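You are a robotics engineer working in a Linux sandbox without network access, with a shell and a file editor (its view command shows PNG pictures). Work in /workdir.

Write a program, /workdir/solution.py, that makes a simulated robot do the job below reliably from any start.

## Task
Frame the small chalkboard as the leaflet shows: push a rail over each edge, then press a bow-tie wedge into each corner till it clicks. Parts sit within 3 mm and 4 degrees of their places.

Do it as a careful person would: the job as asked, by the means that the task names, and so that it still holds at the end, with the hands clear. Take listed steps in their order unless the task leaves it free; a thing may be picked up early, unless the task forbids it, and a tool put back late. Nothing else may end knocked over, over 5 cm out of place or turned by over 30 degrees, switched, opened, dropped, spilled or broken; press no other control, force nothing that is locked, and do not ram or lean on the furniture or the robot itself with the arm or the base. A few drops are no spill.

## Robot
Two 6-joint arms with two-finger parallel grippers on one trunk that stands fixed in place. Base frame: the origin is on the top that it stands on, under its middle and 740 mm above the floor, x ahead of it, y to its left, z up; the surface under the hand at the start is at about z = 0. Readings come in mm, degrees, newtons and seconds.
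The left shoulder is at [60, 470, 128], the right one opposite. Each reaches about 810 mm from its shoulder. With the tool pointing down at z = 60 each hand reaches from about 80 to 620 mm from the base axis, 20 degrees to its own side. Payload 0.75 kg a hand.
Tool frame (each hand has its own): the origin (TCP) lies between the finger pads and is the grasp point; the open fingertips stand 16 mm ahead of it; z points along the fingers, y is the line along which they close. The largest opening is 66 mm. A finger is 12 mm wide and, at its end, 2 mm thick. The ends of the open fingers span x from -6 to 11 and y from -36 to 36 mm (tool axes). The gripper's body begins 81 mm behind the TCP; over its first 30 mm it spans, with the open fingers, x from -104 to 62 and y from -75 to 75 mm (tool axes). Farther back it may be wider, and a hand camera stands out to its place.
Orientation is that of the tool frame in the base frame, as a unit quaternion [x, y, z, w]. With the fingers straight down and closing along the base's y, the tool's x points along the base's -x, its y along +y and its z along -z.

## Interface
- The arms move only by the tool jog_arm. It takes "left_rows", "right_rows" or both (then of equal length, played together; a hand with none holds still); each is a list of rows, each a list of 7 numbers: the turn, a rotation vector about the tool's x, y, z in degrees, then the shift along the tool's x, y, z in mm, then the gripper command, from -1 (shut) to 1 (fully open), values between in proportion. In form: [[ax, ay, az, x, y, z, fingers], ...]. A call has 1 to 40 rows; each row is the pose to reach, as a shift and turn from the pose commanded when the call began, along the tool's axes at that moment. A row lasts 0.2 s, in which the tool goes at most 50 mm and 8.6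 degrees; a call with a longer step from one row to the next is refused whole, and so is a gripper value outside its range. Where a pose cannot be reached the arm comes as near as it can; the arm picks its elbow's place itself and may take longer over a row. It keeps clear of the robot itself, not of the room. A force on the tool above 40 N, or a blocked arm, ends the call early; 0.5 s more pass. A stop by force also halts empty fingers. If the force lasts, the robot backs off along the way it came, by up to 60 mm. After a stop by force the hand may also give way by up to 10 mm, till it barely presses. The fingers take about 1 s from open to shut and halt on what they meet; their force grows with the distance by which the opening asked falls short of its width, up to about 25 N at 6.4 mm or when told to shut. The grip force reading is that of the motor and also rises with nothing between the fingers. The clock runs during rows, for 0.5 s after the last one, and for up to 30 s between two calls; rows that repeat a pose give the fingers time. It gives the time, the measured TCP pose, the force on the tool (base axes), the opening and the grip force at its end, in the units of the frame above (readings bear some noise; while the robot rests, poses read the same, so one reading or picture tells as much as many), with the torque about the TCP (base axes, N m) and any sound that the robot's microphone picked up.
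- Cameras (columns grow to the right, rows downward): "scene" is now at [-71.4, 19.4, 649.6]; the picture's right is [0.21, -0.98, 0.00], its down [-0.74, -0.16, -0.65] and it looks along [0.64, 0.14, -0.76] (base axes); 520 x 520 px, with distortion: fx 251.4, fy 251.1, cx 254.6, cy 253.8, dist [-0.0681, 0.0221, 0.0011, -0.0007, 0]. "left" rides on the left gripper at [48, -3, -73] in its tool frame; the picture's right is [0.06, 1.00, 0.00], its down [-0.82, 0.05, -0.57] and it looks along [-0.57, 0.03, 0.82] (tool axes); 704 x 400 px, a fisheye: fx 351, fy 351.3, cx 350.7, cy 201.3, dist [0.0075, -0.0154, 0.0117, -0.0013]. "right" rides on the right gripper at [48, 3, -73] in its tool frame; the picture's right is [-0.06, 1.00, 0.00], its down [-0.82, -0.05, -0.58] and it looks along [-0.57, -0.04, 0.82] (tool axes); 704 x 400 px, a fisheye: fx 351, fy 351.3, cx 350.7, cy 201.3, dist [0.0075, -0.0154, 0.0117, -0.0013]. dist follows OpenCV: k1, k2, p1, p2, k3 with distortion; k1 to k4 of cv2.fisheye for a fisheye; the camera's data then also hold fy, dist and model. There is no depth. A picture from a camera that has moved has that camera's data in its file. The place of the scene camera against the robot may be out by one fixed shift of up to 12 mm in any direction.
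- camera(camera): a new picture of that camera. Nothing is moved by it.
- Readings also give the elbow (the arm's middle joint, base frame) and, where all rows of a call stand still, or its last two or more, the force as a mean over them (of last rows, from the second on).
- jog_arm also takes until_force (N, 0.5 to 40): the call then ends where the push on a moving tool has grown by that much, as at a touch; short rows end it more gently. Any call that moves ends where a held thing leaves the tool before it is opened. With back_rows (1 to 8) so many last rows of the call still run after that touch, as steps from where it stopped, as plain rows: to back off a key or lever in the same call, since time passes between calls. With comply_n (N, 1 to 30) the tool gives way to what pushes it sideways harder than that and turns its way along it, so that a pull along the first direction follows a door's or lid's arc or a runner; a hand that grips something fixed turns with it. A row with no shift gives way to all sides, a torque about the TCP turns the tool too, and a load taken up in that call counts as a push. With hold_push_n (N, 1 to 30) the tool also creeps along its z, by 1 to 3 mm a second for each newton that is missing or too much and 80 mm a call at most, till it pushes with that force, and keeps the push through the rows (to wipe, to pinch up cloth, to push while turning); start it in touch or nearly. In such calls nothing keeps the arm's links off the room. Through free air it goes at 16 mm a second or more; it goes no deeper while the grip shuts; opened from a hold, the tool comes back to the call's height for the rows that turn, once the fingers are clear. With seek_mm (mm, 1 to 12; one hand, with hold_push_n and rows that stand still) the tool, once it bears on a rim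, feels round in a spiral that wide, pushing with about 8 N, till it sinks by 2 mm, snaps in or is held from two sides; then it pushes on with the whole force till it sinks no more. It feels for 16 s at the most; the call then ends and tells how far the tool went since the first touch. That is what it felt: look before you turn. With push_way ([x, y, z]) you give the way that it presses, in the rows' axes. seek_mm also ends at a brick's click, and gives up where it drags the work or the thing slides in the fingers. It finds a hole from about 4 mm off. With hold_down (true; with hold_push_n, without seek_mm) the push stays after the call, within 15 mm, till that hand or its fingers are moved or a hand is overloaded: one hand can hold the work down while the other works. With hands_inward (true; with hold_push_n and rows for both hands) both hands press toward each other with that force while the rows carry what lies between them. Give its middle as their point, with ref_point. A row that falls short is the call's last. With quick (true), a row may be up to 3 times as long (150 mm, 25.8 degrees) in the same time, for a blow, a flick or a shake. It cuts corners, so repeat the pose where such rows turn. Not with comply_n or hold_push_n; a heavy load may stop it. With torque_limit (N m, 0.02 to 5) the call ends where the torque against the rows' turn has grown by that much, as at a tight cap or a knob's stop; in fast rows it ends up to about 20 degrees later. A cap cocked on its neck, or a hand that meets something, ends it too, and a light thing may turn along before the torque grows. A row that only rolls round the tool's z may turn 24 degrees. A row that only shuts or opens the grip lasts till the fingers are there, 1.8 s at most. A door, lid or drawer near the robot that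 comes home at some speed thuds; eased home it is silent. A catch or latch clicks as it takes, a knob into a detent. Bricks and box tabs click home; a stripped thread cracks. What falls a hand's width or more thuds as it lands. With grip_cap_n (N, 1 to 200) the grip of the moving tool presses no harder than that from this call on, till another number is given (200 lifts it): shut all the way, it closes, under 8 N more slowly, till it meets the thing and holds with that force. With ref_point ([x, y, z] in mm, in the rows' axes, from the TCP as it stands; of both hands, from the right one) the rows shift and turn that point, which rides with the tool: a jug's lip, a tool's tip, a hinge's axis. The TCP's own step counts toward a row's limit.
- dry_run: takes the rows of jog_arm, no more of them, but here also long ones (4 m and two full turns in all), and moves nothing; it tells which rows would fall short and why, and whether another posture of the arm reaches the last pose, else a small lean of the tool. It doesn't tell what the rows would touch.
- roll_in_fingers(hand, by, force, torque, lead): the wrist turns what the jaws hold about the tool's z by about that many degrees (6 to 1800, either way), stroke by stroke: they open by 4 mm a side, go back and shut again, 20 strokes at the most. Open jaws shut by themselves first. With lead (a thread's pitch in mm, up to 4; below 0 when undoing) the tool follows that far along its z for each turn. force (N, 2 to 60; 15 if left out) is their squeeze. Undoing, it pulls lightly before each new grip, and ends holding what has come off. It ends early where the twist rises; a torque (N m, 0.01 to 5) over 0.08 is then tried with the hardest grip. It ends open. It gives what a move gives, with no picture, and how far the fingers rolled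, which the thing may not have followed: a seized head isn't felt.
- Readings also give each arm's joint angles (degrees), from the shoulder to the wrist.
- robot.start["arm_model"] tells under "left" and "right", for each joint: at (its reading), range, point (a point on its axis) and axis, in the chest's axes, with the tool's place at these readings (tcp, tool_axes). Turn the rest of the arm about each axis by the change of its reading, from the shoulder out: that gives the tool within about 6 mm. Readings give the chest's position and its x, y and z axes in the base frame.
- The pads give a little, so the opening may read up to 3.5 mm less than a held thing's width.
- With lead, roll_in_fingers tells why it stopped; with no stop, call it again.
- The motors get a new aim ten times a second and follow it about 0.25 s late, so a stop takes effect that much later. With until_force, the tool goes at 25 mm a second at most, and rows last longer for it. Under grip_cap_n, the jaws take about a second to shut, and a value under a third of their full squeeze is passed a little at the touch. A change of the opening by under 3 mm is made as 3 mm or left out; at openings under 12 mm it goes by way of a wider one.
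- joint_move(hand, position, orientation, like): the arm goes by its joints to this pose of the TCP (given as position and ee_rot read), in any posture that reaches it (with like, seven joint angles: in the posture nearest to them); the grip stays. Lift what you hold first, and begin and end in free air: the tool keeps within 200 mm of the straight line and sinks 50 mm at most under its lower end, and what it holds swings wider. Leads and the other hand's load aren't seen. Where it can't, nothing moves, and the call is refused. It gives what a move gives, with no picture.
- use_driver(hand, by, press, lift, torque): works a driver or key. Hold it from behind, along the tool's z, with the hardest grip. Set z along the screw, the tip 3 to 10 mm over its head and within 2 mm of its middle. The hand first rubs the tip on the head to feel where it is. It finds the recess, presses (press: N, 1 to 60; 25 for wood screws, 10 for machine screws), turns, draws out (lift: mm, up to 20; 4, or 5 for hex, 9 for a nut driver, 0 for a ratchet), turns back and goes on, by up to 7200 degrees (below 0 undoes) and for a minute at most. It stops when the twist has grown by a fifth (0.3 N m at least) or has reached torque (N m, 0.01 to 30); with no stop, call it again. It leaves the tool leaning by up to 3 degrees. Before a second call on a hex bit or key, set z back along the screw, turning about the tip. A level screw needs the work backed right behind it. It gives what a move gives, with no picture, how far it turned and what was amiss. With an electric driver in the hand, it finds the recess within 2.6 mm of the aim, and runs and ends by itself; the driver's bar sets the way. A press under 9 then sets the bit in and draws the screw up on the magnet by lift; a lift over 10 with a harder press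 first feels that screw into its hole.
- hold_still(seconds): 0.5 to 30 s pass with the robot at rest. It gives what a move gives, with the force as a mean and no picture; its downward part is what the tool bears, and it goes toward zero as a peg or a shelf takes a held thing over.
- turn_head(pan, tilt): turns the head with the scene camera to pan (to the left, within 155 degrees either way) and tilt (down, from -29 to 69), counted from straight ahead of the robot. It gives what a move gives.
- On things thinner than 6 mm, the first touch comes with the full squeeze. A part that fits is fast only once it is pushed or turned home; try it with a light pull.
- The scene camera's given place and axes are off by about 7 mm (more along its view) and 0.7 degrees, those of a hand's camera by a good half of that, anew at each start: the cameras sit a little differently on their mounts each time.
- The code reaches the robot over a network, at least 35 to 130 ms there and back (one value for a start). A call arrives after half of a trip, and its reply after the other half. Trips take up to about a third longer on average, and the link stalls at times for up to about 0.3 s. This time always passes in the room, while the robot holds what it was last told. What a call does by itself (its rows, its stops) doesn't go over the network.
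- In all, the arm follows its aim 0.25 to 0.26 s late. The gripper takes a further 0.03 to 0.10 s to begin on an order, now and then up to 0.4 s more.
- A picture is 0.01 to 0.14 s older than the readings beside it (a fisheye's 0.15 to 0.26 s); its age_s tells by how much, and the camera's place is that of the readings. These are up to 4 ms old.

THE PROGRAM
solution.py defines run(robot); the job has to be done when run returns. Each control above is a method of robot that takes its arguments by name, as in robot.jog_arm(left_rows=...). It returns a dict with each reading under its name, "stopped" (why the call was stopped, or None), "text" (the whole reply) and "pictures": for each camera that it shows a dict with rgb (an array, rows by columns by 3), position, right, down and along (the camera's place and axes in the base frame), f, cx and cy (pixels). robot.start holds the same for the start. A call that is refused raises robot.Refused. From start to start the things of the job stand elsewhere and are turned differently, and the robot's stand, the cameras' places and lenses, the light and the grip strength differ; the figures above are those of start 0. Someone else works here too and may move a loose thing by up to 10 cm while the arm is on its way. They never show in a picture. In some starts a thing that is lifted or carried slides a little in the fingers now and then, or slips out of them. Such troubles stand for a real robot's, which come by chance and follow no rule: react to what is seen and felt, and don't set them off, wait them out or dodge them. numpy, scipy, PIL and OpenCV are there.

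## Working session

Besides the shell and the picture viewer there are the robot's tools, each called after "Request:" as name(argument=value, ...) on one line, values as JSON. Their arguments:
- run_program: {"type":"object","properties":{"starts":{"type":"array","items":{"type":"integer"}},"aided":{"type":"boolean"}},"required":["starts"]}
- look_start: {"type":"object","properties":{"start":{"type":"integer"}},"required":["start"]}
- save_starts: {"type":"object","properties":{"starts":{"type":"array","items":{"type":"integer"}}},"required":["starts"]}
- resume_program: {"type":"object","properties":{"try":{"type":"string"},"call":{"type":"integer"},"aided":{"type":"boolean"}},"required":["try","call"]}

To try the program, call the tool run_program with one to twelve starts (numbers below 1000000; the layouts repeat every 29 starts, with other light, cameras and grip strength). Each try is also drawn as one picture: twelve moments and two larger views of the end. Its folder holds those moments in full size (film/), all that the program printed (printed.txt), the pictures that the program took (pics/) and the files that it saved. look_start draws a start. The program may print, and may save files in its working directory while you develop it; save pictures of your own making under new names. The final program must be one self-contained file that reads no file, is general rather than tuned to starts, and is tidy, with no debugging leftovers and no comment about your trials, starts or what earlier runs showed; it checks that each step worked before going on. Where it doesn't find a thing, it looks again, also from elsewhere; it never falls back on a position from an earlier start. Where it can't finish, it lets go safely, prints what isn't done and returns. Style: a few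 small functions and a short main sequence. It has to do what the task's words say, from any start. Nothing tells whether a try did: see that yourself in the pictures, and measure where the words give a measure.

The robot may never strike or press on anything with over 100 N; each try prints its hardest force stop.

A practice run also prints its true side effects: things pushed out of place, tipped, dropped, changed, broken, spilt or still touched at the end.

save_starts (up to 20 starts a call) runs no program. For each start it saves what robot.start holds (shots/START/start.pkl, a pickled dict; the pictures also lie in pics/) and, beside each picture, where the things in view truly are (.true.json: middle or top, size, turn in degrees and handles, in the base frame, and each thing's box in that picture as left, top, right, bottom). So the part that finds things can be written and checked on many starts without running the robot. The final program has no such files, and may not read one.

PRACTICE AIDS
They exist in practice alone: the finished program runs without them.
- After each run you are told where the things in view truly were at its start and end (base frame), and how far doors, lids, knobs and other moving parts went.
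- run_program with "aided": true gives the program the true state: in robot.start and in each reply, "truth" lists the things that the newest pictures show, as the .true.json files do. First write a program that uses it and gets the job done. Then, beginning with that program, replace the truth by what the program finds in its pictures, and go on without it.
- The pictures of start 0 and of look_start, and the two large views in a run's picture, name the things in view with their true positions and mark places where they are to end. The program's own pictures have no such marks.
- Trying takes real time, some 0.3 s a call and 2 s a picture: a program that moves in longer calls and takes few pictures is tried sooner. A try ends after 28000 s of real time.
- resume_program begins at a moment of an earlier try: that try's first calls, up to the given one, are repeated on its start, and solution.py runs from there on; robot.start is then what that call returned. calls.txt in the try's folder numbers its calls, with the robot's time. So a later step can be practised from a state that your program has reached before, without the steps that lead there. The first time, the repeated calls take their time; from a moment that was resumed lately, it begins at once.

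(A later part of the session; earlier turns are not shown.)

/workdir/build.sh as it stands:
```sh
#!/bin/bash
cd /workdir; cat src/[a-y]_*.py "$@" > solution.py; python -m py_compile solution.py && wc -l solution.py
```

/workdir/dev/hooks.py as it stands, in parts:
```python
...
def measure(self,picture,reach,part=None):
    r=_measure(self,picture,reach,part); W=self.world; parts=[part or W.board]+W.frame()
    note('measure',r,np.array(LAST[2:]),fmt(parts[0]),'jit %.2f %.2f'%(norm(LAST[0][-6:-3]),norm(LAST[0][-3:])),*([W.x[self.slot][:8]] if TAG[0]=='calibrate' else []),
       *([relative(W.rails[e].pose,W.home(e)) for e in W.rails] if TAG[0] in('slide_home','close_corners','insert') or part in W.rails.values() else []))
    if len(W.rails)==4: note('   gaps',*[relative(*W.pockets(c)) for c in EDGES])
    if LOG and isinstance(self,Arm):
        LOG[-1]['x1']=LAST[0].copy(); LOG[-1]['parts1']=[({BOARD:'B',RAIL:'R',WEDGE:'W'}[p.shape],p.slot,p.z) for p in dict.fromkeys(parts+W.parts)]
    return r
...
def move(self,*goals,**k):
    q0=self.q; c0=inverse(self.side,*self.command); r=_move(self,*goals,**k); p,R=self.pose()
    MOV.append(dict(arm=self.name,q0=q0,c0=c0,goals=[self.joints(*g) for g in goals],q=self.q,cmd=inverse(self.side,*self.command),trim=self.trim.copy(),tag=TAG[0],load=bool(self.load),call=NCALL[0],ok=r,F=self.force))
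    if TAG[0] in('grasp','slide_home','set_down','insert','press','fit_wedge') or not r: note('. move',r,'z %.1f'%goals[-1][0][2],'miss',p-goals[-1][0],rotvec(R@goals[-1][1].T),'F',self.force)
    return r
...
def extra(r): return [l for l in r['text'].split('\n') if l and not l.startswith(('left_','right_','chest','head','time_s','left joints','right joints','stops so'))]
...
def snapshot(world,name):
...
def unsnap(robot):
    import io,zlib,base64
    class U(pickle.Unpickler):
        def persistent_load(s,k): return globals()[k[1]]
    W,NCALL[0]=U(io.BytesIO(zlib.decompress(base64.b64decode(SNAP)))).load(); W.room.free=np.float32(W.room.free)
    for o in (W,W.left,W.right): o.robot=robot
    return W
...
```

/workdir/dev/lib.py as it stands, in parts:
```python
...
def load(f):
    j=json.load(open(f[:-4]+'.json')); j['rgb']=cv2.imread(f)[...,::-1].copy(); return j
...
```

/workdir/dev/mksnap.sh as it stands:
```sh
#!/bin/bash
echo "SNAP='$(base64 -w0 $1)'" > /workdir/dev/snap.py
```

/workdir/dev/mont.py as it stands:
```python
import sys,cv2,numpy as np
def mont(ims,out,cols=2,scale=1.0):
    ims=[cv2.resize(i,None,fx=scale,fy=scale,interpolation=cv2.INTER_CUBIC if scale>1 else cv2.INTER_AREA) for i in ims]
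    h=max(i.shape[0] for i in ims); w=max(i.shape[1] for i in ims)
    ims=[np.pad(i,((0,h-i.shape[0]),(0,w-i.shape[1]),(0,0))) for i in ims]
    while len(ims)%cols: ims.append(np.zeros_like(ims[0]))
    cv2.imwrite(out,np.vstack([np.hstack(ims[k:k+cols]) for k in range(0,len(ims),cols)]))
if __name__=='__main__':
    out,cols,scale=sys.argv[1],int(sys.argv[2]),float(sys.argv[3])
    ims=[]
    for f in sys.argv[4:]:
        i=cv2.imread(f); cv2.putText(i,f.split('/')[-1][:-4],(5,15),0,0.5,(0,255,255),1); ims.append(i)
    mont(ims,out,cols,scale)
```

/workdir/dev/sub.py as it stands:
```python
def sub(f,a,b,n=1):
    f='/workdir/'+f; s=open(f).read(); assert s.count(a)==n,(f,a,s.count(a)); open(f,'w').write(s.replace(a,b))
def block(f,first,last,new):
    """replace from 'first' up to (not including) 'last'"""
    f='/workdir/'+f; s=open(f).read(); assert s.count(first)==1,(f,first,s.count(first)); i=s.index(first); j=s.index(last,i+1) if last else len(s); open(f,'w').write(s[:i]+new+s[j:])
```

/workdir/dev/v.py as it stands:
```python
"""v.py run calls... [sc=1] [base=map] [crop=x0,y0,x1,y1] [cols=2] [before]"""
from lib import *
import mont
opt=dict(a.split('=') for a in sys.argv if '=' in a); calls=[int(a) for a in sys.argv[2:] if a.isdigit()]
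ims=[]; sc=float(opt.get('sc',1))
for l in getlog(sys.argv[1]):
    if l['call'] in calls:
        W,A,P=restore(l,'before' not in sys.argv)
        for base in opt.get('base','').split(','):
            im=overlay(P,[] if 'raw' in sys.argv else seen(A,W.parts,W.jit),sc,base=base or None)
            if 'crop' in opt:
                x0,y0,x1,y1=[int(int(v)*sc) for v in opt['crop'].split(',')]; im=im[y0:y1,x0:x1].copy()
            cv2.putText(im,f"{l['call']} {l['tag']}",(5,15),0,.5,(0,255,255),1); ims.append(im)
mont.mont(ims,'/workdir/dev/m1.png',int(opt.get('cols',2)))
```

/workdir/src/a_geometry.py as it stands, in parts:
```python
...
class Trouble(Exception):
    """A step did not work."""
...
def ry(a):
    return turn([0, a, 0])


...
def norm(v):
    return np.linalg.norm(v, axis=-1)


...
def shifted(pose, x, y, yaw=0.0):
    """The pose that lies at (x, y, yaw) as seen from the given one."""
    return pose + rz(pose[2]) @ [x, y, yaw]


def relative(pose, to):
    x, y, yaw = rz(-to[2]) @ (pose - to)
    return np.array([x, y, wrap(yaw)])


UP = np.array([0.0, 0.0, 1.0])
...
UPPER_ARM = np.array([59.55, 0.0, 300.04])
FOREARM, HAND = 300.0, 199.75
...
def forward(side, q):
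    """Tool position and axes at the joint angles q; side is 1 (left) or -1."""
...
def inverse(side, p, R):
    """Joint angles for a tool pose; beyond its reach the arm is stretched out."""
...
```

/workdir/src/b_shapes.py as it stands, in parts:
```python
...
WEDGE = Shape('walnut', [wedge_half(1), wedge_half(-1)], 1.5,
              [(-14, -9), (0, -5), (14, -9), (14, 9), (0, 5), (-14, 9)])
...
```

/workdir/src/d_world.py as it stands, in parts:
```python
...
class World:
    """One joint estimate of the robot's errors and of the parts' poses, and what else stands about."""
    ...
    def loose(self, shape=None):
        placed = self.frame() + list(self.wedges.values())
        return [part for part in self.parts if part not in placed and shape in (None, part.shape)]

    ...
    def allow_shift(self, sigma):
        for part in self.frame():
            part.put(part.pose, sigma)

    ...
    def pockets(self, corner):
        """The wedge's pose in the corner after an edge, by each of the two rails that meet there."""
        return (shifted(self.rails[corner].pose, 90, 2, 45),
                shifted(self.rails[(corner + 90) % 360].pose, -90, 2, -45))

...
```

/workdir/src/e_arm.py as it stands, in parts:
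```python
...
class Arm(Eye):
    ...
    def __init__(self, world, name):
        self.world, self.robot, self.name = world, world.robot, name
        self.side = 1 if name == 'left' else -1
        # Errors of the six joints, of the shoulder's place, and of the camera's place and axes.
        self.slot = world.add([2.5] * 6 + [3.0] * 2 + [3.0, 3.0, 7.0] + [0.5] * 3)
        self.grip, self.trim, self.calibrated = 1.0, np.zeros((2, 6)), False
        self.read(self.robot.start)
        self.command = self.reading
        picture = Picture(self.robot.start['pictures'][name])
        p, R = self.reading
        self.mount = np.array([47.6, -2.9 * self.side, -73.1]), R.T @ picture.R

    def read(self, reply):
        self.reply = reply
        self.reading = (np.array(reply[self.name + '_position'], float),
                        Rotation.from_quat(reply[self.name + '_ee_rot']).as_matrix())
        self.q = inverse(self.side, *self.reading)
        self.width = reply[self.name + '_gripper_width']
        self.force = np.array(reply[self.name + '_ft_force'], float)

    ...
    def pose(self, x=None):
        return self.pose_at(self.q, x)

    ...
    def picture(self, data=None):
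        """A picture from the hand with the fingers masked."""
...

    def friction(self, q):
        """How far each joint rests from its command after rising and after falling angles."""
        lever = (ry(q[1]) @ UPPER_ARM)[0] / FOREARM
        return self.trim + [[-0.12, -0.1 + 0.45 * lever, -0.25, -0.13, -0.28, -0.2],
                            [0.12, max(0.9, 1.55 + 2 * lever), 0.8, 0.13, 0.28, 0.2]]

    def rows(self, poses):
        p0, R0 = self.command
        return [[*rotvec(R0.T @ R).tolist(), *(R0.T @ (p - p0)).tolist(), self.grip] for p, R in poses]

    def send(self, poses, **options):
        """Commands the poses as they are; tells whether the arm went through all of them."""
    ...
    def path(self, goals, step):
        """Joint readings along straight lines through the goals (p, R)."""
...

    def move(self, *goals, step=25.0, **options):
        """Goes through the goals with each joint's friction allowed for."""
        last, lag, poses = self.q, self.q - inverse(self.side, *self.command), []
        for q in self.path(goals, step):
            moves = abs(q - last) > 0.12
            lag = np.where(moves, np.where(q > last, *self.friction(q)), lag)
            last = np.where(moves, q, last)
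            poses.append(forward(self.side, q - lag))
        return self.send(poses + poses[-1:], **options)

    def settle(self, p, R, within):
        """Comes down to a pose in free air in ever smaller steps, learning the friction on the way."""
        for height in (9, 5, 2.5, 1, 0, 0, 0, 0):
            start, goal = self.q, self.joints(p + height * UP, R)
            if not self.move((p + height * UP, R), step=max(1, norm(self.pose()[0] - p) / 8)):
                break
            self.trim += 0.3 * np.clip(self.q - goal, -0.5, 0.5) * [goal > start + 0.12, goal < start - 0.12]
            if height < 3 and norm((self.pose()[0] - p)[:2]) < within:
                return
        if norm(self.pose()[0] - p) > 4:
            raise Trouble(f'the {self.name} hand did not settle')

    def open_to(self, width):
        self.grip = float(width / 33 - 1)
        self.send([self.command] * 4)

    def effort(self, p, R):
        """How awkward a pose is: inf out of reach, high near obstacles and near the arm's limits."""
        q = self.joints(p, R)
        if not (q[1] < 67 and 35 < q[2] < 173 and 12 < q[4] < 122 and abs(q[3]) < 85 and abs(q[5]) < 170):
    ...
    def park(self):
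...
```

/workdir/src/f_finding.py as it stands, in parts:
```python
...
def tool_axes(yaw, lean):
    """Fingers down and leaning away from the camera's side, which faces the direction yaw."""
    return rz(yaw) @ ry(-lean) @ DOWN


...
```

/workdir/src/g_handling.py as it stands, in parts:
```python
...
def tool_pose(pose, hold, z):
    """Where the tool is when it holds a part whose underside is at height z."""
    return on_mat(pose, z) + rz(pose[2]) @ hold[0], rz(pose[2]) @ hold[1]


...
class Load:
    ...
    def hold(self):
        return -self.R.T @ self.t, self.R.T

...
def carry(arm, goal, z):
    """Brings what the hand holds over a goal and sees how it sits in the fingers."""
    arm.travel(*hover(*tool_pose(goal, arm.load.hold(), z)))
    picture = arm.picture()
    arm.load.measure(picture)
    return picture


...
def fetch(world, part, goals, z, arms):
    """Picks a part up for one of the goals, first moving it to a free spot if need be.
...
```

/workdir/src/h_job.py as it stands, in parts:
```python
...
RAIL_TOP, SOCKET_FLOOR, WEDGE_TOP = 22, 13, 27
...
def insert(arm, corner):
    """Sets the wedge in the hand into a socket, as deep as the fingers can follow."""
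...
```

```bash
cd /workdir; cat > dev/t24.py <<'EOF'
from lib import *
for s in (0,1,2):
    D=pickle.load(open(f'/workdir/runs/018_start{s}/d.pkl','rb'))
    print('start',s)
    for k in range(0,len(D),6):
        q=D[k][4]; lever=(ry(q[1])@UPPER_ARM)[0]/300; fore=np.cos(np.radians(q[1]+q[2]-90))
        print('%3d lev %.2f fore %.2f'%(D[k][1],lever,fore),'J2',np.array([d[3][1] for d in D[k:k+6]]),'%5.1f'%D[k][2][1],'model %.2f %.2f'%(-.1+.45*lever,max(.9,1.55+2*lever)),'J3',np.array([d[3][2] for d in D[k:k+6]]),'%5.1f'%D[k+1][2][2])
EOF
python dev/t24.py
```

```text
start 0
  7 lev 0.18 fore 0.90 J2 [-0.51 -0.46  1.38 -0.44  0.05  1.38]  14.3 model -0.02 1.90 J3 [-0.67 -0.86  0.34 -0.37  0.09  0.35]   2.9
 23 lev 0.38 fore 0.94 J2 [-0.33 -0.39  1.75 -0.09  0.21  1.38]  11.6 model 0.07 2.32 J3 [ 0.49 -0.62  0.48 -0.53  0.12  0.45]   3.1
 36 lev 0.76 fore 1.00 J2 [-0.12 -0.22  0.89  0.01  0.26  0.71]  25.9 model 0.24 3.08 J3 [ 0.37 -0.36  0.77 -0.3   0.26  0.37]   4.1
 50 lev 0.18 fore 0.89 J2 [ 1.07 -0.66  1.09 -0.6  -0.02  1.31] -39.5 model -0.02 1.92 J3 [-0.51 -0.4   0.65 -0.33  0.2   0.5 ]   3.0
 63 lev 0.35 fore 0.92 J2 [-0.43 -0.46  1.79 -0.35  0.14  1.35]  10.7 model 0.06 2.25 J3 [ 0.47 -0.45  0.38 -0.12  0.23  0.5 ]   2.8
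 79 lev 0.66 fore 0.98 J2 [-0.16 -0.51  1.09 -0.19  0.15  0.86]  20.0 model 0.20 2.88 J3 [ 0.15 -0.31  0.57 -0.72 -0.13  0.4 ]   3.3
 96 lev 0.55 fore 0.95 J2 [ 1.93 -0.03  1.84  0.25  0.63  1.51] -10.2 model 0.15 2.65 J3 [-0.48 -0.11  0.77 -0.52 -0.06  0.41]   3.0
109 lev -0.04 fore 0.89 J2 [ 0.79 -0.7   0.99 -0.55  0.    1.03] -33.9 model -0.12 1.48 J3 [-0.61 -0.53  0.53 -0.57  0.09  0.56]   3.4
126 lev 0.31 fore 0.92 J2 [-0.44 -0.4   1.86 -0.17  0.17  1.38]  20.4 model 0.04 2.17 J3 [ 0.31 -0.59  0.13 -0.58  0.03  0.43]   3.0
143 lev 0.25 fore 0.90 J2 [ 1.73 -0.26  1.69 -0.4   0.08  1.45]  -6.1 model 0.01 2.05 J3 [-0.71 -0.5   0.31 -0.49  0.07  0.45]   3.0
156 lev 0.28 fore 0.92 J2 [-0.42 -0.61  1.35 -0.58 -0.13  1.09]   3.7 model 0.03 2.12 J3 [ 0.53 -0.31  0.52 -0.46  0.06  0.31]   3.0
171 lev 0.57 fore 0.96 J2 [-0.1  -0.35  1.5  -0.07  0.26  1.2 ]  17.0 model 0.16 2.69 J3 [ 0.14 -0.48  0.   -0.35  0.11  0.58]   3.1
185 lev 0.06 fore 0.90 J2 [ 1.21 -0.81  1.28 -0.69 -0.08  1.01] -32.1 model -0.07 1.67 J3 [-0.84 -0.37  0.42 -0.33  0.16  0.57]   3.3
201 lev 0.08 fore 0.89 J2 [-0.64 -0.87  1.02 -0.46  0.05  1.16]   2.4 model -0.07 1.70 J3 [ 0.52 -0.02  0.78 -0.45  0.16  0.45]   3.1
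215 lev 0.39 fore 0.94 J2 [-0.46 -0.56  1.62 -0.25  0.16  1.25]  17.6 model 0.08 2.34 J3 [ 0.55 -0.3   0.53 -0.17  0.16  0.47]   3.1
229 lev 0.69 fore 0.99 J2 [-0.06 -0.22  1.24  0.14  0.32  1.  ]  19.3 model 0.21 2.93 J3 [ 0.39 -0.34  0.86 -0.1   0.62  0.77]   3.5
242 lev 0.71 fore 0.98 J2 [ 0.02 -0.18  1.33  0.07  0.49  1.15]   0.8 model 0.22 2.96 J3 [-0.03 -0.8   0.3  -0.66 -0.19  0.64]   3.3
256 lev 0.38 fore 0.90 J2 [ 1.59 -0.54  1.49 -0.46  0.08  1.26] -24.0 model 0.07 2.30 J3 [-0.51 -0.46  0.45 -0.47 -0.07  0.34]   2.8
271 lev 0.64 fore 0.98 J2 [-0.19 -0.13  1.47  0.11  0.49  1.2 ]  18.7 model 0.19 2.83 J3 [ 0.03 -1.01  0.31 -0.58 -0.15  0.36]   3.3
285 lev 0.53 fore 0.94 J2 [0. 0. 0. 0. 0. 0.]  -7.9 model 0.14 2.61 J3 [0. 0. 0. 0. 0. 0.]   0.4
292 lev 0.62 fore 0.98 J2 [-2.37 -2.47 -0.91 -2.22 -1.8  -1.08]   8.5 model 0.18 2.78 J3 [1.63 0.56 1.67 0.51 0.9  1.27]   3.4
305 lev 0.82 fore 1.00 J2 [-3.3  -2.59 -2.41 -2.29 -2.37 -2.21]  17.4 model 0.27 3.20 J3 [3.21 1.14 2.32 0.84 2.2  2.18]   5.6
318 lev 0.48 fore 0.95 J2 [-0.46 -2.51 -0.52 -2.2  -1.86 -0.93] -28.2 model 0.12 2.52 J3 [0.37 0.92 1.62 0.47 1.02 1.7 ]   3.0
332 lev 0.70 fore 0.99 J2 [-2.97 -2.82 -1.35 -2.54 -2.18 -1.6 ]  16.9 model 0.21 2.94 J3 [2.48 1.31 2.41 1.33 1.74 2.35]   3.5
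346 lev 0.16 fore 0.90 J2 [-0.55 -2.59 -0.77 -2.62 -2.03 -0.69] -36.9 model -0.03 1.86 J3 [0.48 0.49 1.24 0.55 0.92 1.3 ]   3.0
359 lev 0.49 fore 0.97 J2 [-2.52 -2.36 -0.57 -2.1  -1.74 -0.82]  21.2 model 0.12 2.52 J3 [1.41 0.39 1.25 0.52 0.91 0.96]   3.2
start 1
  6 lev 0.20 fore 0.89 J2 [ 0.99 -0.65  0.87 -0.86 -0.35  0.93]  -5.4 model -0.01 1.95 J3 [-0.77 -0.59  0.85 -0.17  0.3   0.45]   2.9
 21 lev 0.39 fore 0.94 J2 [-0.28 -0.46  1.57 -0.35  0.13  1.19]  11.6 model 0.07 2.32 J3 [ 0.08 -0.86  0.51 -0.21  0.16  0.57]   3.1
 34 lev 0.76 fore 1.00 J2 [-0.29 -0.59  0.5  -0.03  0.03  0.58]  25.9 model 0.24 3.07 J3 [ 0.2   0.11  0.96 -0.86  0.26  0.39]   4.1
 47 lev 0.17 fore 0.90 J2 [ 0.56 -0.91  0.92 -0.77 -0.19  0.98] -39.5 model -0.02 1.90 J3 [-0.9  -0.56  0.38 -0.38  0.08  0.47]   3.0
 60 lev 0.34 fore 0.92 J2 [-0.81 -0.46  1.32 -0.39  0.05  1.29]  10.7 model 0.05 2.23 J3 [ 0.8  -0.5   0.68 -0.5   0.01  0.43]   2.8
 76 lev 0.66 fore 0.98 J2 [-0.56 -0.25  1.47  0.06  0.36  1.08]  20.0 model 0.20 2.87 J3 [ 0.81 -0.75  0.18 -0.67 -0.14  0.33]   3.3
 91 lev 0.54 fore 0.95 J2 [ 1.32 -0.55  1.37 -0.29  0.09  1.08] -10.2 model 0.14 2.64 J3 [-0.13 -0.64  0.53 -0.42  0.03  0.43]   3.0
104 lev -0.03 fore 0.89 J2 [ 0.95 -0.9   0.67 -0.66 -0.03  0.7 ] -33.9 model -0.11 1.49 J3 [-0.5  -0.26  0.6  -0.43  0.08  0.44]   3.4
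121 lev 0.31 fore 0.92 J2 [-0.62 -0.69  1.03 -0.58 -0.13  1.07]  20.4 model 0.04 2.16 J3 [ 0.57 -0.2   0.76 -0.46  0.06  0.58]   3.0
137 lev 0.24 fore 0.90 J2 [ 1.3  -0.51  1.28 -0.34  0.16  1.31]  -6.1 model 0.01 2.03 J3 [-0.53 -0.75  0.39 -0.59 -0.09  0.35]   3.0
150 lev 0.28 fore 0.92 J2 [-0.5  -0.63  1.25 -0.49 -0.08  1.17]   3.7 model 0.03 2.11 J3 [ 0.21 -0.64  0.26 -0.61 -0.    0.43]   3.0
165 lev 0.56 fore 0.96 J2 [-0.57 -0.57  1.38 -0.24  0.13  1.06]  17.0 model 0.15 2.67 J3 [ 0.54 -0.34  0.46 -0.77 -0.31  0.43]   3.1
178 lev 0.06 fore 0.89 J2 [ 1.09 -0.57  1.15 -0.62 -0.05  0.7 ] -32.1 model -0.07 1.67 J3 [-0.17 -0.5   0.4  -0.41  0.15  0.4 ]   3.3
193 lev 0.08 fore 0.89 J2 [-0.46 -0.56  1.04 -0.57 -0.12  0.79]   2.4 model -0.06 1.71 J3 [ 0.4  -0.75  0.57 -0.71 -0.06  0.45]   3.1
207 lev 0.39 fore 0.94 J2 [-0.66 -0.73  1.09 -0.67 -0.33  0.77]  17.6 model 0.08 2.33 J3 [ 1.12 -0.35  0.79 -0.42  0.15  0.4 ]   3.1
221 lev 0.69 fore 0.99 J2 [-0.41 -0.1   1.33  0.17  0.43  1.09]  19.3 model 0.21 2.92 J3 [ 0.25 -1.14  0.26 -0.94 -0.39  0.08]   3.5
233 lev 0.71 fore 0.98 J2 [ 0.68 -0.25  1.22 -0.01  0.35  1.  ]   0.8 model 0.22 2.98 J3 [ 0.25 -0.88  0.35 -0.63 -0.21  0.3 ]   3.3
247 lev 0.37 fore 0.91 J2 [ 1.23 -0.65  1.37 -0.48  0.    1.17] -24.0 model 0.07 2.29 J3 [-0.95 -0.69  0.28 -0.67 -0.21  0.36]   2.8
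261 lev 0.64 fore 0.98 J2 [-0.55 -0.33  1.2  -0.13  0.23  0.9 ]  18.7 model 0.19 2.82 J3 [ 0.66 -0.76  0.65 -0.6  -0.19  0.55]   3.3
275 lev 0.53 fore 0.94 J2 [0. 0. 0. 0. 0. 0.]  -8.2 model 0.14 2.61 J3 [0. 0. 0. 0. 0. 0.]   0.6
282 lev 0.62 fore 0.98 J2 [-2.04 -1.55 -0.07 -1.31 -1.05 -0.26]   8.9 model 0.18 2.79 J3 [ 1.48 -0.41  1.25  0.44  0.98  1.45]   3.4
295 lev 0.83 fore 1.00 J2 [-2.23 -2.16 -1.95 -2.13 -1.85 -1.74]  17.4 model 0.28 3.22 J3 [1.89 0.99 2.88 1.31 1.61 1.6 ]   5.6
307 lev 0.51 fore 0.95 J2 [ 1.05 -0.89  0.36 -1.28 -0.95  0.02] -28.2 model 0.13 2.57 J3 [-0.71 -0.39  1.12  0.06  0.58  1.14]   3.0
321 lev 0.71 fore 0.99 J2 [-1.72 -1.98 -0.56 -1.55 -1.26 -0.64]  16.9 model 0.22 2.97 J3 [1.61 0.88 1.73 0.41 0.95 1.07]   3.5
334 lev 0.16 fore 0.90 J2 [-0.23 -1.8  -0.4  -1.83 -1.23 -0.23] -36.9 model -0.03 1.87 J3 [0.3  0.07 1.36 0.32 0.74 1.17]   3.0
347 lev 0.49 fore 0.96 J2 [-2.28 -2.06 -0.13 -1.69 -1.36 -0.5 ]  21.2 model 0.12 2.53 J3 [1.72 0.29 0.97 0.06 0.59 1.39]   3.2
start 2
  4 lev 0.17 fore 0.90 J2 [-0.62 -0.55  1.31 -0.44  0.11  1.31]   6.8 model -0.02 1.90 J3 [-0.4  -0.79  0.16 -0.56 -0.02  0.33]   2.9
 20 lev 0.38 fore 0.94 J2 [-0.48 -0.42  1.62 -0.22  0.28  1.23]  11.6 model 0.07 2.31 J3 [ 0.4  -0.55  0.69 -0.3   0.07  0.46]   3.1
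 33 lev 0.77 fore 1.00 J2 [ 0.25 -0.04  0.89  0.21  0.36  0.77]  25.9 model 0.25 3.09 J3 [-0.73 -0.89  0.31 -0.9  -0.16 -0.02]   4.1
 46 lev 0.18 fore 0.88 J2 [ 1.05 -0.78  1.15 -0.58 -0.09  1.11] -39.5 model -0.02 1.92 J3 [ 0.22  0.    0.74 -0.43  0.1   0.66]   3.0
 60 lev 0.35 fore 0.92 J2 [-0.28 -0.19  1.96 -0.16  0.38  1.58]  10.7 model 0.06 2.25 J3 [ 0.26 -0.86  0.07 -0.43 -0.05  0.25]   2.8
 76 lev 0.66 fore 0.98 J2 [-0.24 -0.64  0.98 -0.28  0.09  0.78]  20.0 model 0.20 2.88 J3 [ 0.21 -0.2   0.54 -0.35  0.05  0.51]   3.3
 92 lev 0.55 fore 0.95 J2 [ 1.57 -0.82  1.22 -0.43 -0.01  0.97] -10.2 model 0.15 2.64 J3 [-0.47 -0.61  0.61 -0.37  0.1   0.34]   3.0
105 lev -0.04 fore 0.89 J2 [ 0.74 -0.71  1.   -0.63 -0.04  0.92] -33.9 model -0.12 1.48 J3 [-0.44 -0.39  0.46 -0.46  0.11  0.54]   3.4
121 lev 0.31 fore 0.92 J2 [-0.56 -0.47  1.69 -0.38  0.07  1.23]  20.4 model 0.04 2.17 J3 [ 0.49 -0.43  0.17 -0.58 -0.06  0.41]   3.0
138 lev 0.24 fore 0.90 J2 [ 1.27 -0.74  1.54 -0.51 -0.04  1.31]  -6.1 model 0.01 2.03 J3 [-0.31 -0.37  0.46 -0.35  0.2   0.47]   3.0
152 lev 0.28 fore 0.92 J2 [-0.72 -0.63  1.38 -0.58 -0.09  1.09]   3.7 model 0.03 2.11 J3 [ 0.59 -0.34  0.58 -0.4   0.09  0.61]   3.0
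167 lev 0.56 fore 0.96 J2 [-0.36 -0.28  1.62 -0.03  0.38  1.28]  17.0 model 0.15 2.68 J3 [ 0.25 -0.65  0.28 -0.37 -0.03  0.29]   3.1
180 lev 0.06 fore 0.89 J2 [ 1.06 -0.78  1.39 -0.63  0.01  1.04] -32.1 model -0.07 1.66 J3 [-0.29 -0.35  0.24 -0.45  0.04  0.44]   3.3
196 lev 0.08 fore 0.89 J2 [-0.57 -0.54  1.39 -0.44  0.05  1.14]   2.4 model -0.06 1.71 J3 [ 0.33 -0.55  0.21 -0.68 -0.09  0.47]   3.1
210 lev 0.39 fore 0.94 J2 [-0.55 -0.63  1.62 -0.31  0.12  1.19]  17.6 model 0.08 2.33 J3 [ 0.68 -0.17  0.61 -0.25  0.19  0.42]   3.1
224 lev 0.68 fore 0.98 J2 [-0.61 -0.38  0.99 -0.04  0.17  0.85]  19.3 model 0.21 2.92 J3 [ 1.35 -0.08  0.93 -0.39  0.3   0.65]   3.5
237 lev 0.71 fore 0.98 J2 [ 0.4  -0.17  1.36  0.22  0.52  1.15]   0.8 model 0.22 2.97 J3 [ 0.09 -0.9   0.38 -0.67 -0.17  0.36]   3.3
250 lev 0.37 fore 0.90 J2 [ 1.49 -0.66  1.63 -0.53 -0.04  1.16] -24.0 model 0.07 2.30 J3 [-0.24 -0.2   0.33 -0.13  0.26  0.46]   2.8
265 lev 0.64 fore 0.98 J2 [-0.36 -0.3   1.27 -0.06  0.25  0.99]  18.7 model 0.19 2.83 J3 [ 0.2  -0.72  0.04 -0.53 -0.03  0.1 ]   3.3
279 lev 0.53 fore 0.94 J2 [0. 0. 0. 0. 0. 0.]  -8.0 model 0.14 2.61 J3 [0. 0. 0. 0. 0. 0.]   0.5
287 lev 0.62 fore 0.98 J2 [-2.1  -2.13 -0.73 -1.87 -1.57 -0.82]   8.5 model 0.18 2.79 J3 [1.04 0.17 0.97 0.21 0.78 0.81]   3.4
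300 lev 0.83 fore 1.00 J2 [-2.34 -2.02 -1.73 -2.   -1.85 -1.59]  17.4 model 0.27 3.22 J3 [1.48 0.33 1.13 0.9  1.39 1.43]   5.6
313 lev 0.49 fore 0.95 J2 [-0.14 -2.13 -0.03 -1.72 -1.43 -0.45] -28.2 model 0.12 2.53 J3 [ 0.28  0.03  0.7  -0.03  0.58  0.68]   3.0
326 lev 0.71 fore 0.99 J2 [-1.98 -1.81 -0.42 -1.52 -1.15 -0.61]  16.9 model 0.22 2.97 J3 [1.18 0.04 0.67 0.29 0.69 1.01]   3.5
340 lev 0.16 fore 0.90 J2 [-0.47 -2.35 -0.43 -2.17 -1.64 -0.35] -36.9 model -0.03 1.87 J3 [ 0.13  0.09  0.92 -0.17  0.52  0.68]   3.0
353 lev 0.49 fore 0.97 J2 [-2.15 -2.29 -0.45 -1.97 -1.61 -0.64]  21.2 model 0.12 2.53 J3 [ 0.7   0.19  1.05 -0.09  0.47  0.74]   3.2
```

```bash
cd /workdir; cat > dev/t25.py <<'EOF'
from lib import *
D=sum([pickle.load(open(f'/workdir/runs/018_start{s}/d.pkl','rb'))[:114] for s in (0,1,2)],[])
kind=np.array([d[0] for d in D]); d=np.array([x[2] for x in D]); lag=np.array([x[3] for x in D]); q=np.array([x[4] for x in D]); dq=np.r_[np.zeros((1,6)),np.diff(q,axis=0)]
idx=np.arange(len(D))%6
lever=np.array([(ry(a[1])@UPPER_ARM)[0]/300 for a in q])
for j in range(6):
    for s in (1,-1):
        for nm,m in (('travel',idx==0),('med',(idx==1)|(idx==2)),('slow',(idx==3)|(idx==5))):
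            i=(s*dq[:,j]>.3)&m
            if i.sum()<4: continue
            A=np.c_[np.ones(i.sum()),lever[i]]; c=np.linalg.lstsq(A,lag[i,j],rcond=None)[0]
            print('J',j+1,s,nm,i.sum(),'%.2f +- %.2f'%(lag[i,j].mean(),lag[i,j].std()),f'fit {c} sd {np.std(lag[i,j]-A@c):.2f}')
EOF
python dev/t25.py; grep -h "#" runs/018_start0/trace.txt | cut -c1-400
cat > dev/e9.py <<'EOF'
def main(robot):
    world=World(robot); A=world.left; world.right.park()
    p,R=np.array([350.,200,120]),tool_axes(-40,0)
    def check(name):
        A.send([(p+30*UP,R)]*2); a=A.q-inverse(1,*A.command)
        A.send([(p+k*UP,R) for k in (22,15,7,0,0)]); print(name,a,A.q-inverse(1,*A.command))
    def sync():
        A.read(robot.joint_move(hand='left',position=p.tolist(),orientation=Rotation.from_matrix(R).as_quat().tolist())); print(A.reply['text'][:1500] if not sync.n else '',A.reply['time_s'],A.q-inverse(1,p,R)); A.command=p,R; sync.n+=1
    sync.n=0
    check('start'); check('start'); sync(); check('synced')
    print(A.send([(np.array([150.,200,200]),R),(np.array([60.,420,200]),R)]),A.reply['stopped'],extra(A.reply)); A.send([(np.array([200.,250,200]),R)]); check('short'); sync(); check('synced')
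    A.open_to(0)
    for k in range(3):
        print(A.send([(np.array([180.,180,60]),R)]),A.send([(np.array([180.,180,z]),R) for z in range(55,-10,-5)],until_force=15),extra(A.reply),A.reading[0]); check('stop'); sync(); check('synced')
EOF
./build.sh dev/hooks.py dev/e9.py
```

```text
J 1 1 travel 27 -0.01 +- 0.20 fit [ 0.13 -0.35] sd 0.18
J 1 -1 travel 28 0.13 +- 0.21 fit [0.02 0.28] sd 0.20
J 2 1 travel 35 -0.36 +- 0.31 fit [-0.77  0.86] sd 0.25
J 2 1 med 54 -0.50 +- 0.22 fit [-0.78  0.68] sd 0.15
J 2 1 slow 19 -0.57 +- 0.13 fit [-0.63  0.41] sd 0.12
J 2 -1 travel 20 1.11 +- 0.52 fit [0.79 1.47] sd 0.44
J 2 -1 med 28 1.16 +- 0.46 fit [ 1.23 -0.29] sd 0.46
J 2 -1 slow 9 0.94 +- 0.17 fit [0.89 1.08] sd 0.15
J 3 1 travel 20 -0.48 +- 0.28 fit [-0.5   0.11] sd 0.28
J 3 1 med 57 -0.51 +- 0.27 fit [-0.41 -0.22] sd 0.26
J 3 1 slow 57 -0.48 +- 0.19 fit [-0.39 -0.2 ] sd 0.18
J 3 -1 travel 36 0.39 +- 0.34 fit [ 0.61 -0.47] sd 0.33
J 3 -1 med 57 0.47 +- 0.23 fit [0.45 0.04] sd 0.23
J 3 -1 slow 57 0.43 +- 0.13 fit [ 0.49 -0.15] sd 0.13
J 4 1 travel 9 -0.00 +- 0.18 fit [ 0.16 -0.41] sd 0.17
J 4 -1 travel 10 -0.49 +- 0.13 fit [-0.59  0.21] sd 0.13
J 5 1 travel 32 -0.09 +- 0.32 fit [-0.27  0.35] sd 0.31
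J 5 1 med 57 -0.18 +- 0.23 fit [-0.2   0.06] sd 0.23
J 5 1 slow 57 -0.17 +- 0.15 fit [-0.22  0.11] sd 0.15
J 5 -1 travel 23 0.20 +- 0.35 fit [0.16 0.23] sd 0.35
J 5 -1 med 57 0.37 +- 0.28 fit [0.31 0.15] sd 0.27
J 5 -1 slow 57 0.27 +- 0.17 fit [0.19 0.21] sd 0.16
J 6 1 travel 26 -0.15 +- 0.27 fit [-0.13 -0.05] sd 0.27
J 6 1 med 7 0.13 +- 0.14 fit [-0.13  0.66] sd 0.09
J 6 -1 travel 30 0.37 +- 0.23 fit [ 0.52 -0.44] sd 0.21
J 6 -1 med 5 0.19 +- 0.20 fit [ 0.42 -1.23] sd 0.11
116    # None ['left hand out of reach, approached as far as the arm can: row 9 (row 9: joint 6 at its end (1 is at the shoulder); short by 6.0 mm and 6.0 degrees)']
117    # None ['left hand out of reach, approached as far as the arm can: row 1 (row 1: joint 6 at its end (1 is at the shoulder); short by 3.0 mm and 8.0 degrees)']
118    # None ['left hand out of reach, approached as far as the arm can: row 1 (row 1: joint 6 at its end (1 is at the shoulder); short by 2.0 mm and 8.0 degrees)']
119    # None ['left hand out of reach, approached as far as the arm can: row 1 (row 1: joint 6 at its end (1 is at the shoulder); short by 1.0 mm and 8.0 degrees)']
120    # None ['left hand out of reach, approached as far as the arm can: row 1 (row 1: joint 6 at its end (1 is at the shoulder); short by 2.0 mm and 8.0 degrees)']
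121    # None ['left hand out of reach, approached as far as the arm can: row 1 (row 1: joint 6 at its end (1 is at the shoulder); short by 2.0 mm and 8.0 degrees)']
1252 solution.py
```

Request:
run_program(starts=[1])

```text
start 1: the program ran to its end; ended at 59 s after 37 calls; force stops 0; side effects: none; picture: runs/019_start1/film.png
truly, at the start (base frame, mm): grooved frame rail middle [368.0, 389.0, 11.0], turned 2.0 degrees; grooved frame rail middle [349.0, -31.0, 11.0], turned 23.0 degrees; grooved frame rail middle [522.0, -236.0, 11.0], turned -177.0 degrees; grooved frame rail middle [314.0, 313.0, 11.0], turned -170.0 degrees; bow-tie wedge middle [388.0, 475.0, 7.0], turned 108.0 degrees; bow-tie wedge middle [588.0, 485.0, 7.0], turned 20.0 degrees; bow-tie wedge middle [183.0, -221.0, 7.0], turned 93.0 degrees; bow-tie wedge middle [370.0, -202.0, 7.0], turned -111.0 degrees; small lettered chalkboard middle [360.0, 125.0, 8.0], turned -90.0 degrees; frame leaflet middle [609.0, 154.0, 133.0], turned -91.0 degrees; pumpkin rib middle [365.0, -349.0, 67.0], turned 90.0 degrees; pumpkin rib middle [300.0, -349.0, 67.0], turned 90.0 degrees; pumpkin rib middle [430.0, -349.0, 67.0], turned 90.0 degrees
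truly, at the end (base frame, mm): grooved frame rail middle [368.0, 389.0, 11.0], turned 2.0 degrees; grooved frame rail middle [349.0, -31.0, 11.0], turned 23.0 degrees; grooved frame rail middle [522.0, -236.0, 11.0], turned -177.0 degrees; grooved frame rail middle [314.0, 313.0, 11.0], turned -170.0 degrees; bow-tie wedge middle [388.0, 475.0, 7.0], turned 108.0 degrees; bow-tie wedge middle [588.0, 485.0, 7.0], turned 20.0 degrees; bow-tie wedge middle [183.0, -221.0, 7.0], turned 93.0 degrees; bow-tie wedge middle [370.0, -202.0, 7.0], turned -111.0 degrees; small lettered chalkboard middle [360.0, 125.0, 8.0], turned -90.0 degrees; pumpkin rib middle [300.0, -349.0, 67.0], turned 90.0 degrees; pumpkin rib middle [365.0, -349.0, 67.0], turned 90.0 degrees; frame leaflet middle [609.0, 154.0, 133.0], turned -91.0 degrees; pumpkin rib middle [430.0, -349.0, 67.0], turned 90.0 degrees; slotted oak stand middle [365.0, -535.0, 64.0], turned -90.0 degrees; pumpkin leaflet middle [619.0, -535.0, 133.0], turned -90.0 degrees
start [-0.18 -0.41 -0.57 -0.23  0.46  0.24] [-0.07 -0.28 -0.85 -0.23  0.6   0.23]
start [ 0.04  1.21  0.43 -0.25 -0.16  0.22] [ 0.13 -0.34 -0.67 -0.28  0.38  0.22]
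time_s: 11.1
left_position: [349.8, 199.9, 119.9]
left_ee_rot: [0.341, 0.94, -0.001, 0.0]
left_ft_force: [1.0, -0.8, 3.1]
left_moment: [0.1, 0.1, -0.02]
left_gripper_width: 65.9
left_finger_force: 0.0
left_joint angles: [42.9, 10.1, 0.0, 98.1, 0.1, 71.9, 3.0]
left_elbow: [140.8, 394.2, 413.0]
right_position: [237.9, -384.0, 262.6]
right_ee_rot: [0.001, 1.0, 0.01, 0.005]
right_ft_force: [2.6, 1.7, 1.0]
right_moment: [0.04, -0.12, -0.04]
right_gripper_width: 65.9
right_finger_force: 0.0
right_joint angles: [25.0, -30.8, 0.0, 112.0, 0.8, 97.8, 25.2]
right_elbow: [-33.0, -513.0, 416.1]
chest position: [0.1, 0.1, 128.1]
chest axes: [[1.0, 0.0, 0.0], [0.0, 1.0, 0.0], [0.0, 0.0, 1.0]]
head pan, tilt: [12.4, 63.5] 11.1 [-0.02 -0.04  0.07  0.11 -0.08  0.06]
synced [-0.02  1.59  1.    0.07 -0.38  0.09] [-0.02  0.05 -0.21  0.05  0.27  0.09]
True None []
short [ 0.51 -0.12  1.72  0.05 -0.62  0.62] [ 0.13 -0.12  0.42  0.05 -0.2   0.24]
 21.7 [ 0.14  0.06  0.46 -0.02 -0.26  0.38]
synced [ 0.1   1.67  0.83  0.03 -0.39  0.32] [ 0.06  0.14 -0.19  0.05  0.16  0.28]
True False ["stopped in row 11 (left hand): the force on the tool changed by as much as was asked; the commanded pose now lies on the row's line, as far along as the tool got"] [180.3 179.2  16.8]
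stop [ 0.54 -0.44  0.81  0.31 -0.25  0.49] [ 0.21 -0.41 -0.37  0.3   0.28  0.24]
 34.8 [ 0.18  0.13 -0.1   0.21  0.13  0.13]
synced [-0.01  1.74  0.96  0.12 -0.38  0.19] [-0.04  0.16 -0.47  0.14  0.62  0.15]
True False ["stopped in row 11 (left hand): the force on the tool changed by as much as was asked; the commanded pose now lies on the row's line, as far along as the tool got"] [180.4 179.5  17.1]
stop [-0.18 -0.22  0.34  0.15 -0.06 -0.09] [-0.13 -0.52 -0.3   0.19  0.37 -0.18]
 45.6 [-0.15  0.12 -0.03  0.16 -0.03 -0.18]
synced [-0.02  1.72  1.17 -0.01 -0.27  0.11] [ 0.01  0.2   0.18 -0.03  0.13  0.03]
True False ["stopped in row 11 (left hand): the force on the tool changed by as much as was asked; the commanded pose now lies on the row's line, as far along as the tool got"] [180.3 180.4  16.8]
stop [ 0.33 -0.53  0.56  0.2   0.14  0.3 ] [ 0.19 -0.43 -0.64  0.35  0.68  0.1 ]
 56.5 [ 0.14  0.17 -0.25  0.09  0.3   0.23]
synced [ 0.03  1.68  1.22  0.16 -0.48  0.11] [0.08 0.1  0.35 0.08 0.02 0.28]
cpu 0.49512959 calls 37 pics 0
```

```bash
cd /workdir; python dev/v.py 17 341 348 379 411 424 429 raw cols=3 sc=2.5 crop=240,0,470,200; cp dev/m1.png dev/m2.png; ls runs/017_start0/pics | head -30; python - <<'EOF'
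import cv2,glob,numpy as np
f=sorted(glob.glob('/workdir/runs/017_start0/pics/*scene.png'))
ims=[cv2.resize(cv2.imread(g)[130:300,130:330],None,fx=4,fy=4,interpolation=cv2.INTER_CUBIC) for g in (f[1],f[-4])]
print(f[1],f[-4]); cv2.imwrite('/workdir/dev/m1.png',np.hstack(ims))
EOF
```

```text
366_scene.json
366_scene.png
369_scene.json
369_scene.png
374_left.json
374_left.png
381_left.json
381_left.png
383_left.json
383_left.png
391_left.json
391_left.png
396_scene.json
396_scene.png
398_scene.json
398_scene.png
400_scene.json
400_scene.png
402_scene.json
402_scene.png
407_left.json
407_left.png
420_left.json
420_left.png
423_left.json
423_left.png
448_scene.json
448_scene.png
450_scene.json
450_scene.png
/workdir/runs/017_start0/pics/369_scene.png /workdir/runs/017_start0/pics/488_scene.png
```

View /workdir/dev/m2.png

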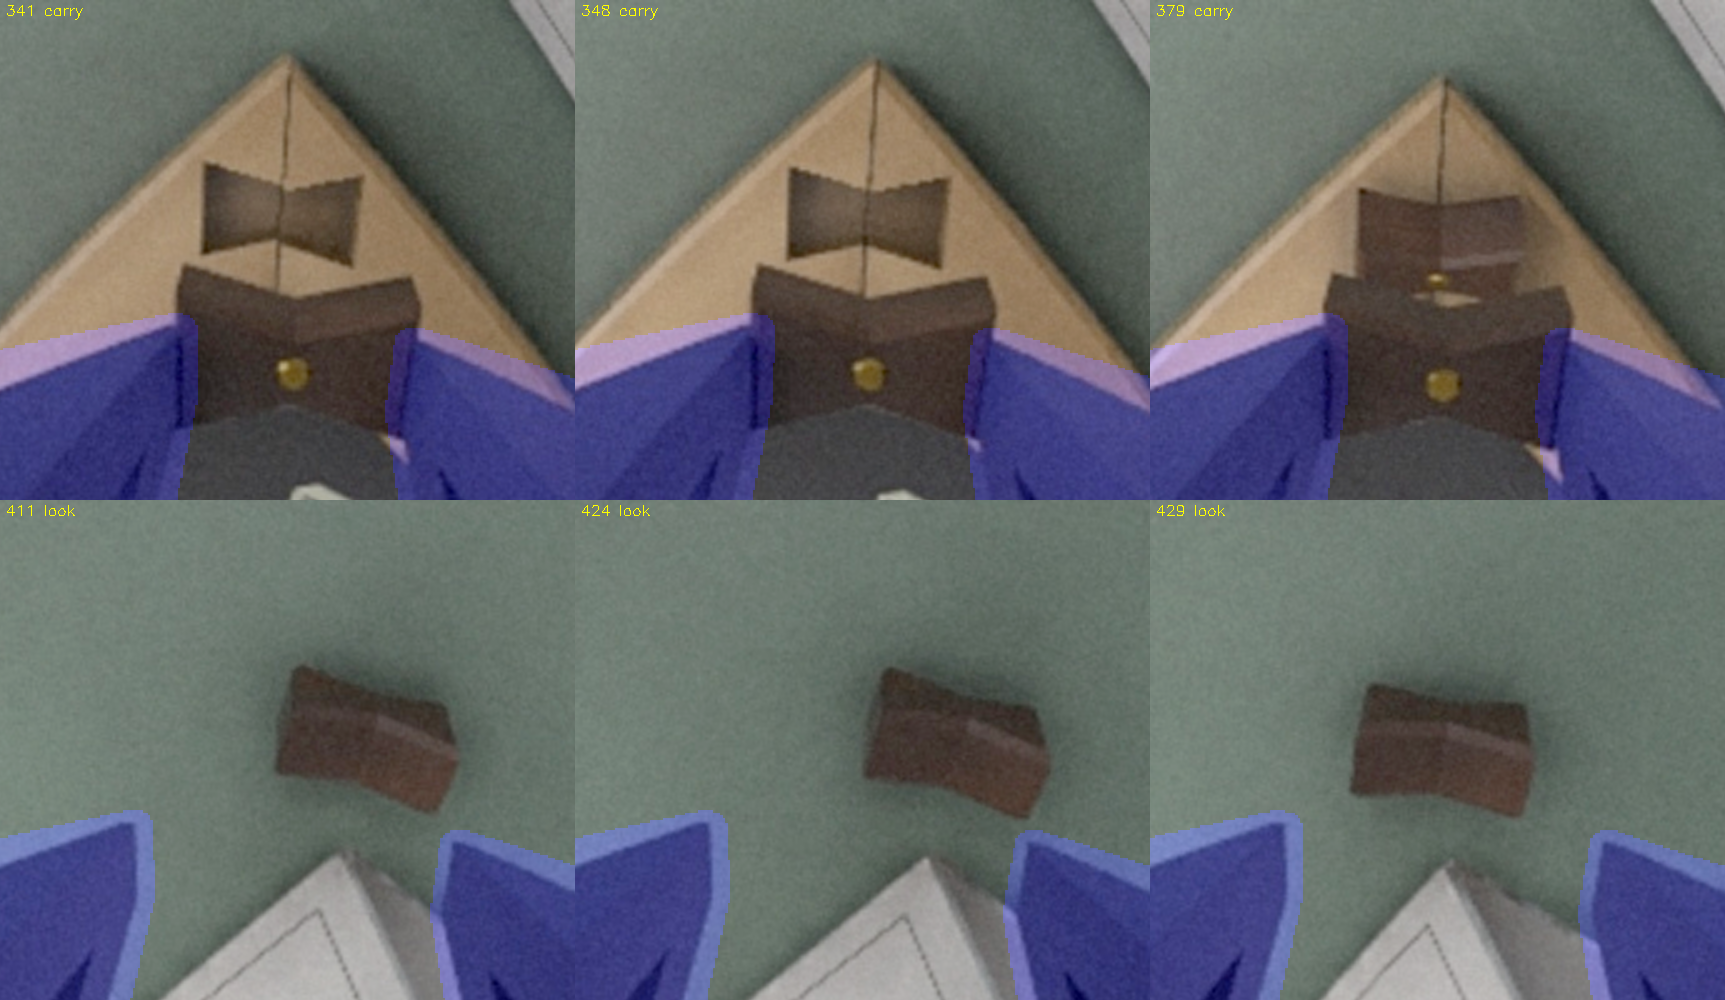

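View /workdir/dev/m1.png

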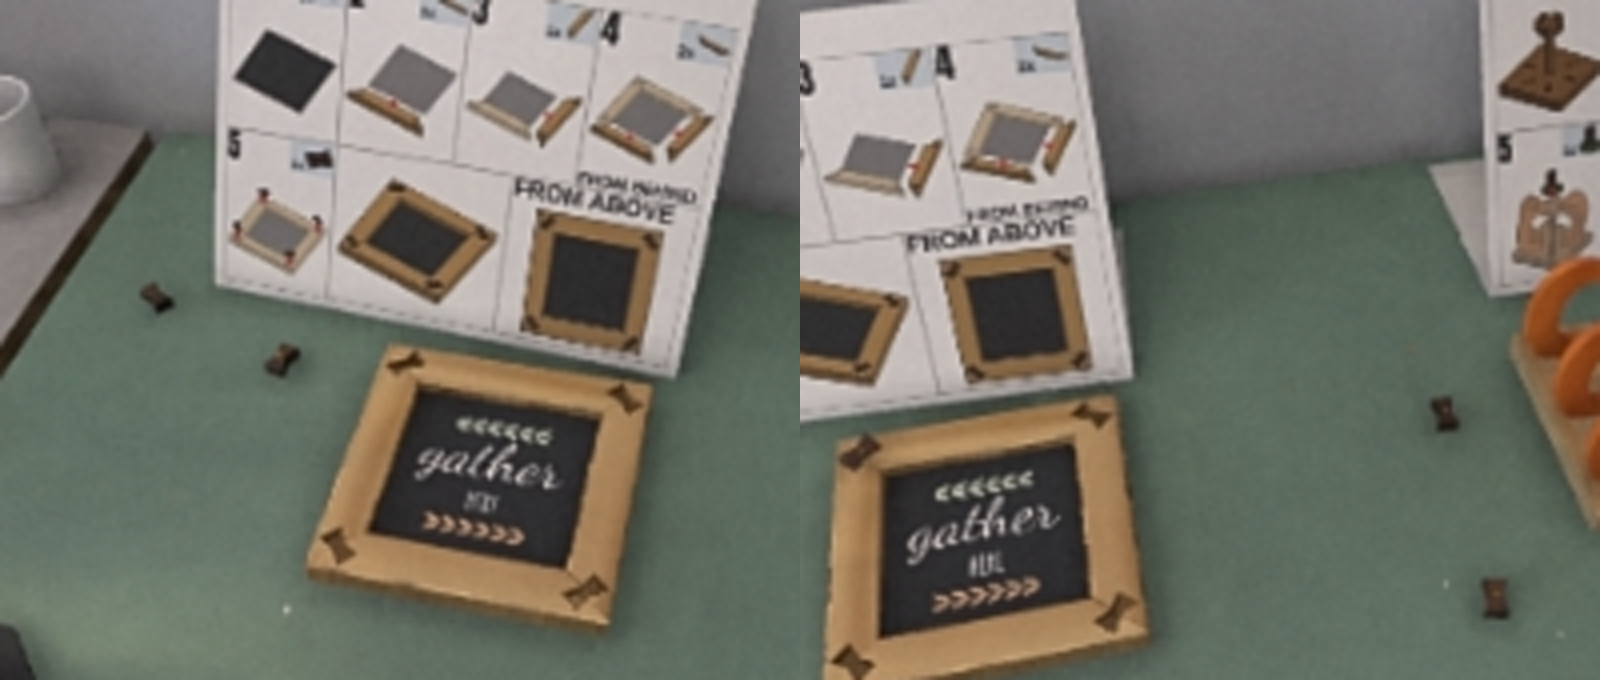

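```bash
cd /workdir; python - <<'EOF'
import sys; sys.path.insert(0,'dev')
from sub import *
sub('src/e_arm.py',"self.grip, self.trim, self.calibrated = 1.0, np.zeros((2, 6)), False","self.grip, self.calibrated = 1.0, False")
block('src/e_arm.py','    def friction(','    def rows(','''    @staticmethod
    def friction(q):
        """How far each joint rests from its command after rising and after falling angles."""
        lever = (ry(q[1]) @ UPPER_ARM)[0] / FOREARM
        return np.array([[-0.1, -0.7 + 0.7 * lever, -0.48, -0.15, -0.22, -0.18],
                         [0.1, 0.9 + 1.3 * lever, 0.44, 0.15, 0.3, 0.22]])

''')
block('src/e_arm.py','    def move(','    def open_to(','''    def move(self, *goals, step=25.0, **options):
        """Goes through the goals with each joint's friction allowed for.

        A move in free air (one without options) also corrects what is taken to be the robot's command."""
        start = last = self.q
        lag, poses = self.q - inverse(self.side, *self.command), []
        for q in self.path(goals, step):
            needed = np.where(q > last, *self.friction(q))
            moves = abs(q - last) > 0.05 + 0.15 * abs(needed - lag)
            lag, last = np.where(moves, needed, lag), np.where(moves, q, last)
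            poses.append(forward(self.side, q - lag if len(poses) < 0 else last - lag))
        went = self.send(poses + poses[-1:], **options)
        if went and not options:
            self.command = forward(self.side, last - lag + 0.5 * np.clip(self.q - last, -1, 1) * (last != start))
        return went

    def settle(self, p, R, within):
        """Comes down to a pose in free air in ever smaller steps, till it is close enough sideways."""
        for height in (10, 6, 3, 1.5, 0, -0.5, 0, -0.5):
            goal = p + height * UP
            if not self.move((goal, R), step=max(1, norm(self.pose()[0] - goal) / 8)):
                raise Trouble(f'the {self.name} hand was stopped')
            miss = self.pose()[0] - goal
            if height < 6 and norm(miss) > 5:
                raise Trouble(f'the {self.name} hand met something')
            if height < 2 and norm(miss[:2]) < within:
                return

'''.replace('q - lag if len(poses) < 0 else last - lag','last - lag'))
sub('dev/hooks.py',"trim=self.trim.copy(),","")
EOF
cat > dev/e10.py <<'EOF'
def main(robot):
    world=unsnap(robot); corner=90
    socket=world.socket(corner); wedge=min(world.loose(WEDGE), key=lambda part: norm(part.pose[:2] - [330, 330]))
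    arm, goal = fetch(world, wedge, [socket, socket + [0, 0, 180]], RAIL_TOP - 6, [world.left]); flip=goal[2]-socket[2]; load=arm.load
    TAG[0]='insert'
    for k,off in enumerate([(0,0),(0,1),(0,-1),(1,0),(-1,0),(0,2),(0,-2),(2,0),(-2,0),(0,0)]):
        goal=lambda o=off: shifted(world.socket(corner),*o,flip)
        arm.measure(carry(arm, goal(), RAIL_TOP), 6)
        arm.settle(*tool_pose(goal(), load.hold(), RAIL_TOP + 2), within=0.5)
        a=relative(load.pose(),world.socket(corner)),load.height()
        out=[]
        for z in (20,17,15):
            arm.move(tool_pose(goal(), load.hold(), z), step=1, quick=False)
            out.append((relative(load.pose(),world.socket(corner))[:2],round(load.height(),1),arm.force[2]))
        print(off,a,*out,'gap',relative(*world.pockets(corner)))
        if k==0: arm.picture()
        world.allow_shift(.7); p,R=arm.pose(); arm.move((p+15*UP,R),step=3,quick=False); 
        if arm.width<20: print('lost'); break
    snapshot(world,'held')
EOF
dev/mksnap.sh runs/014_start0/closed.snap; ./build.sh dev/hooks.py dev/snap.py dev/e10.py
```

```text
1265 solution.py
```

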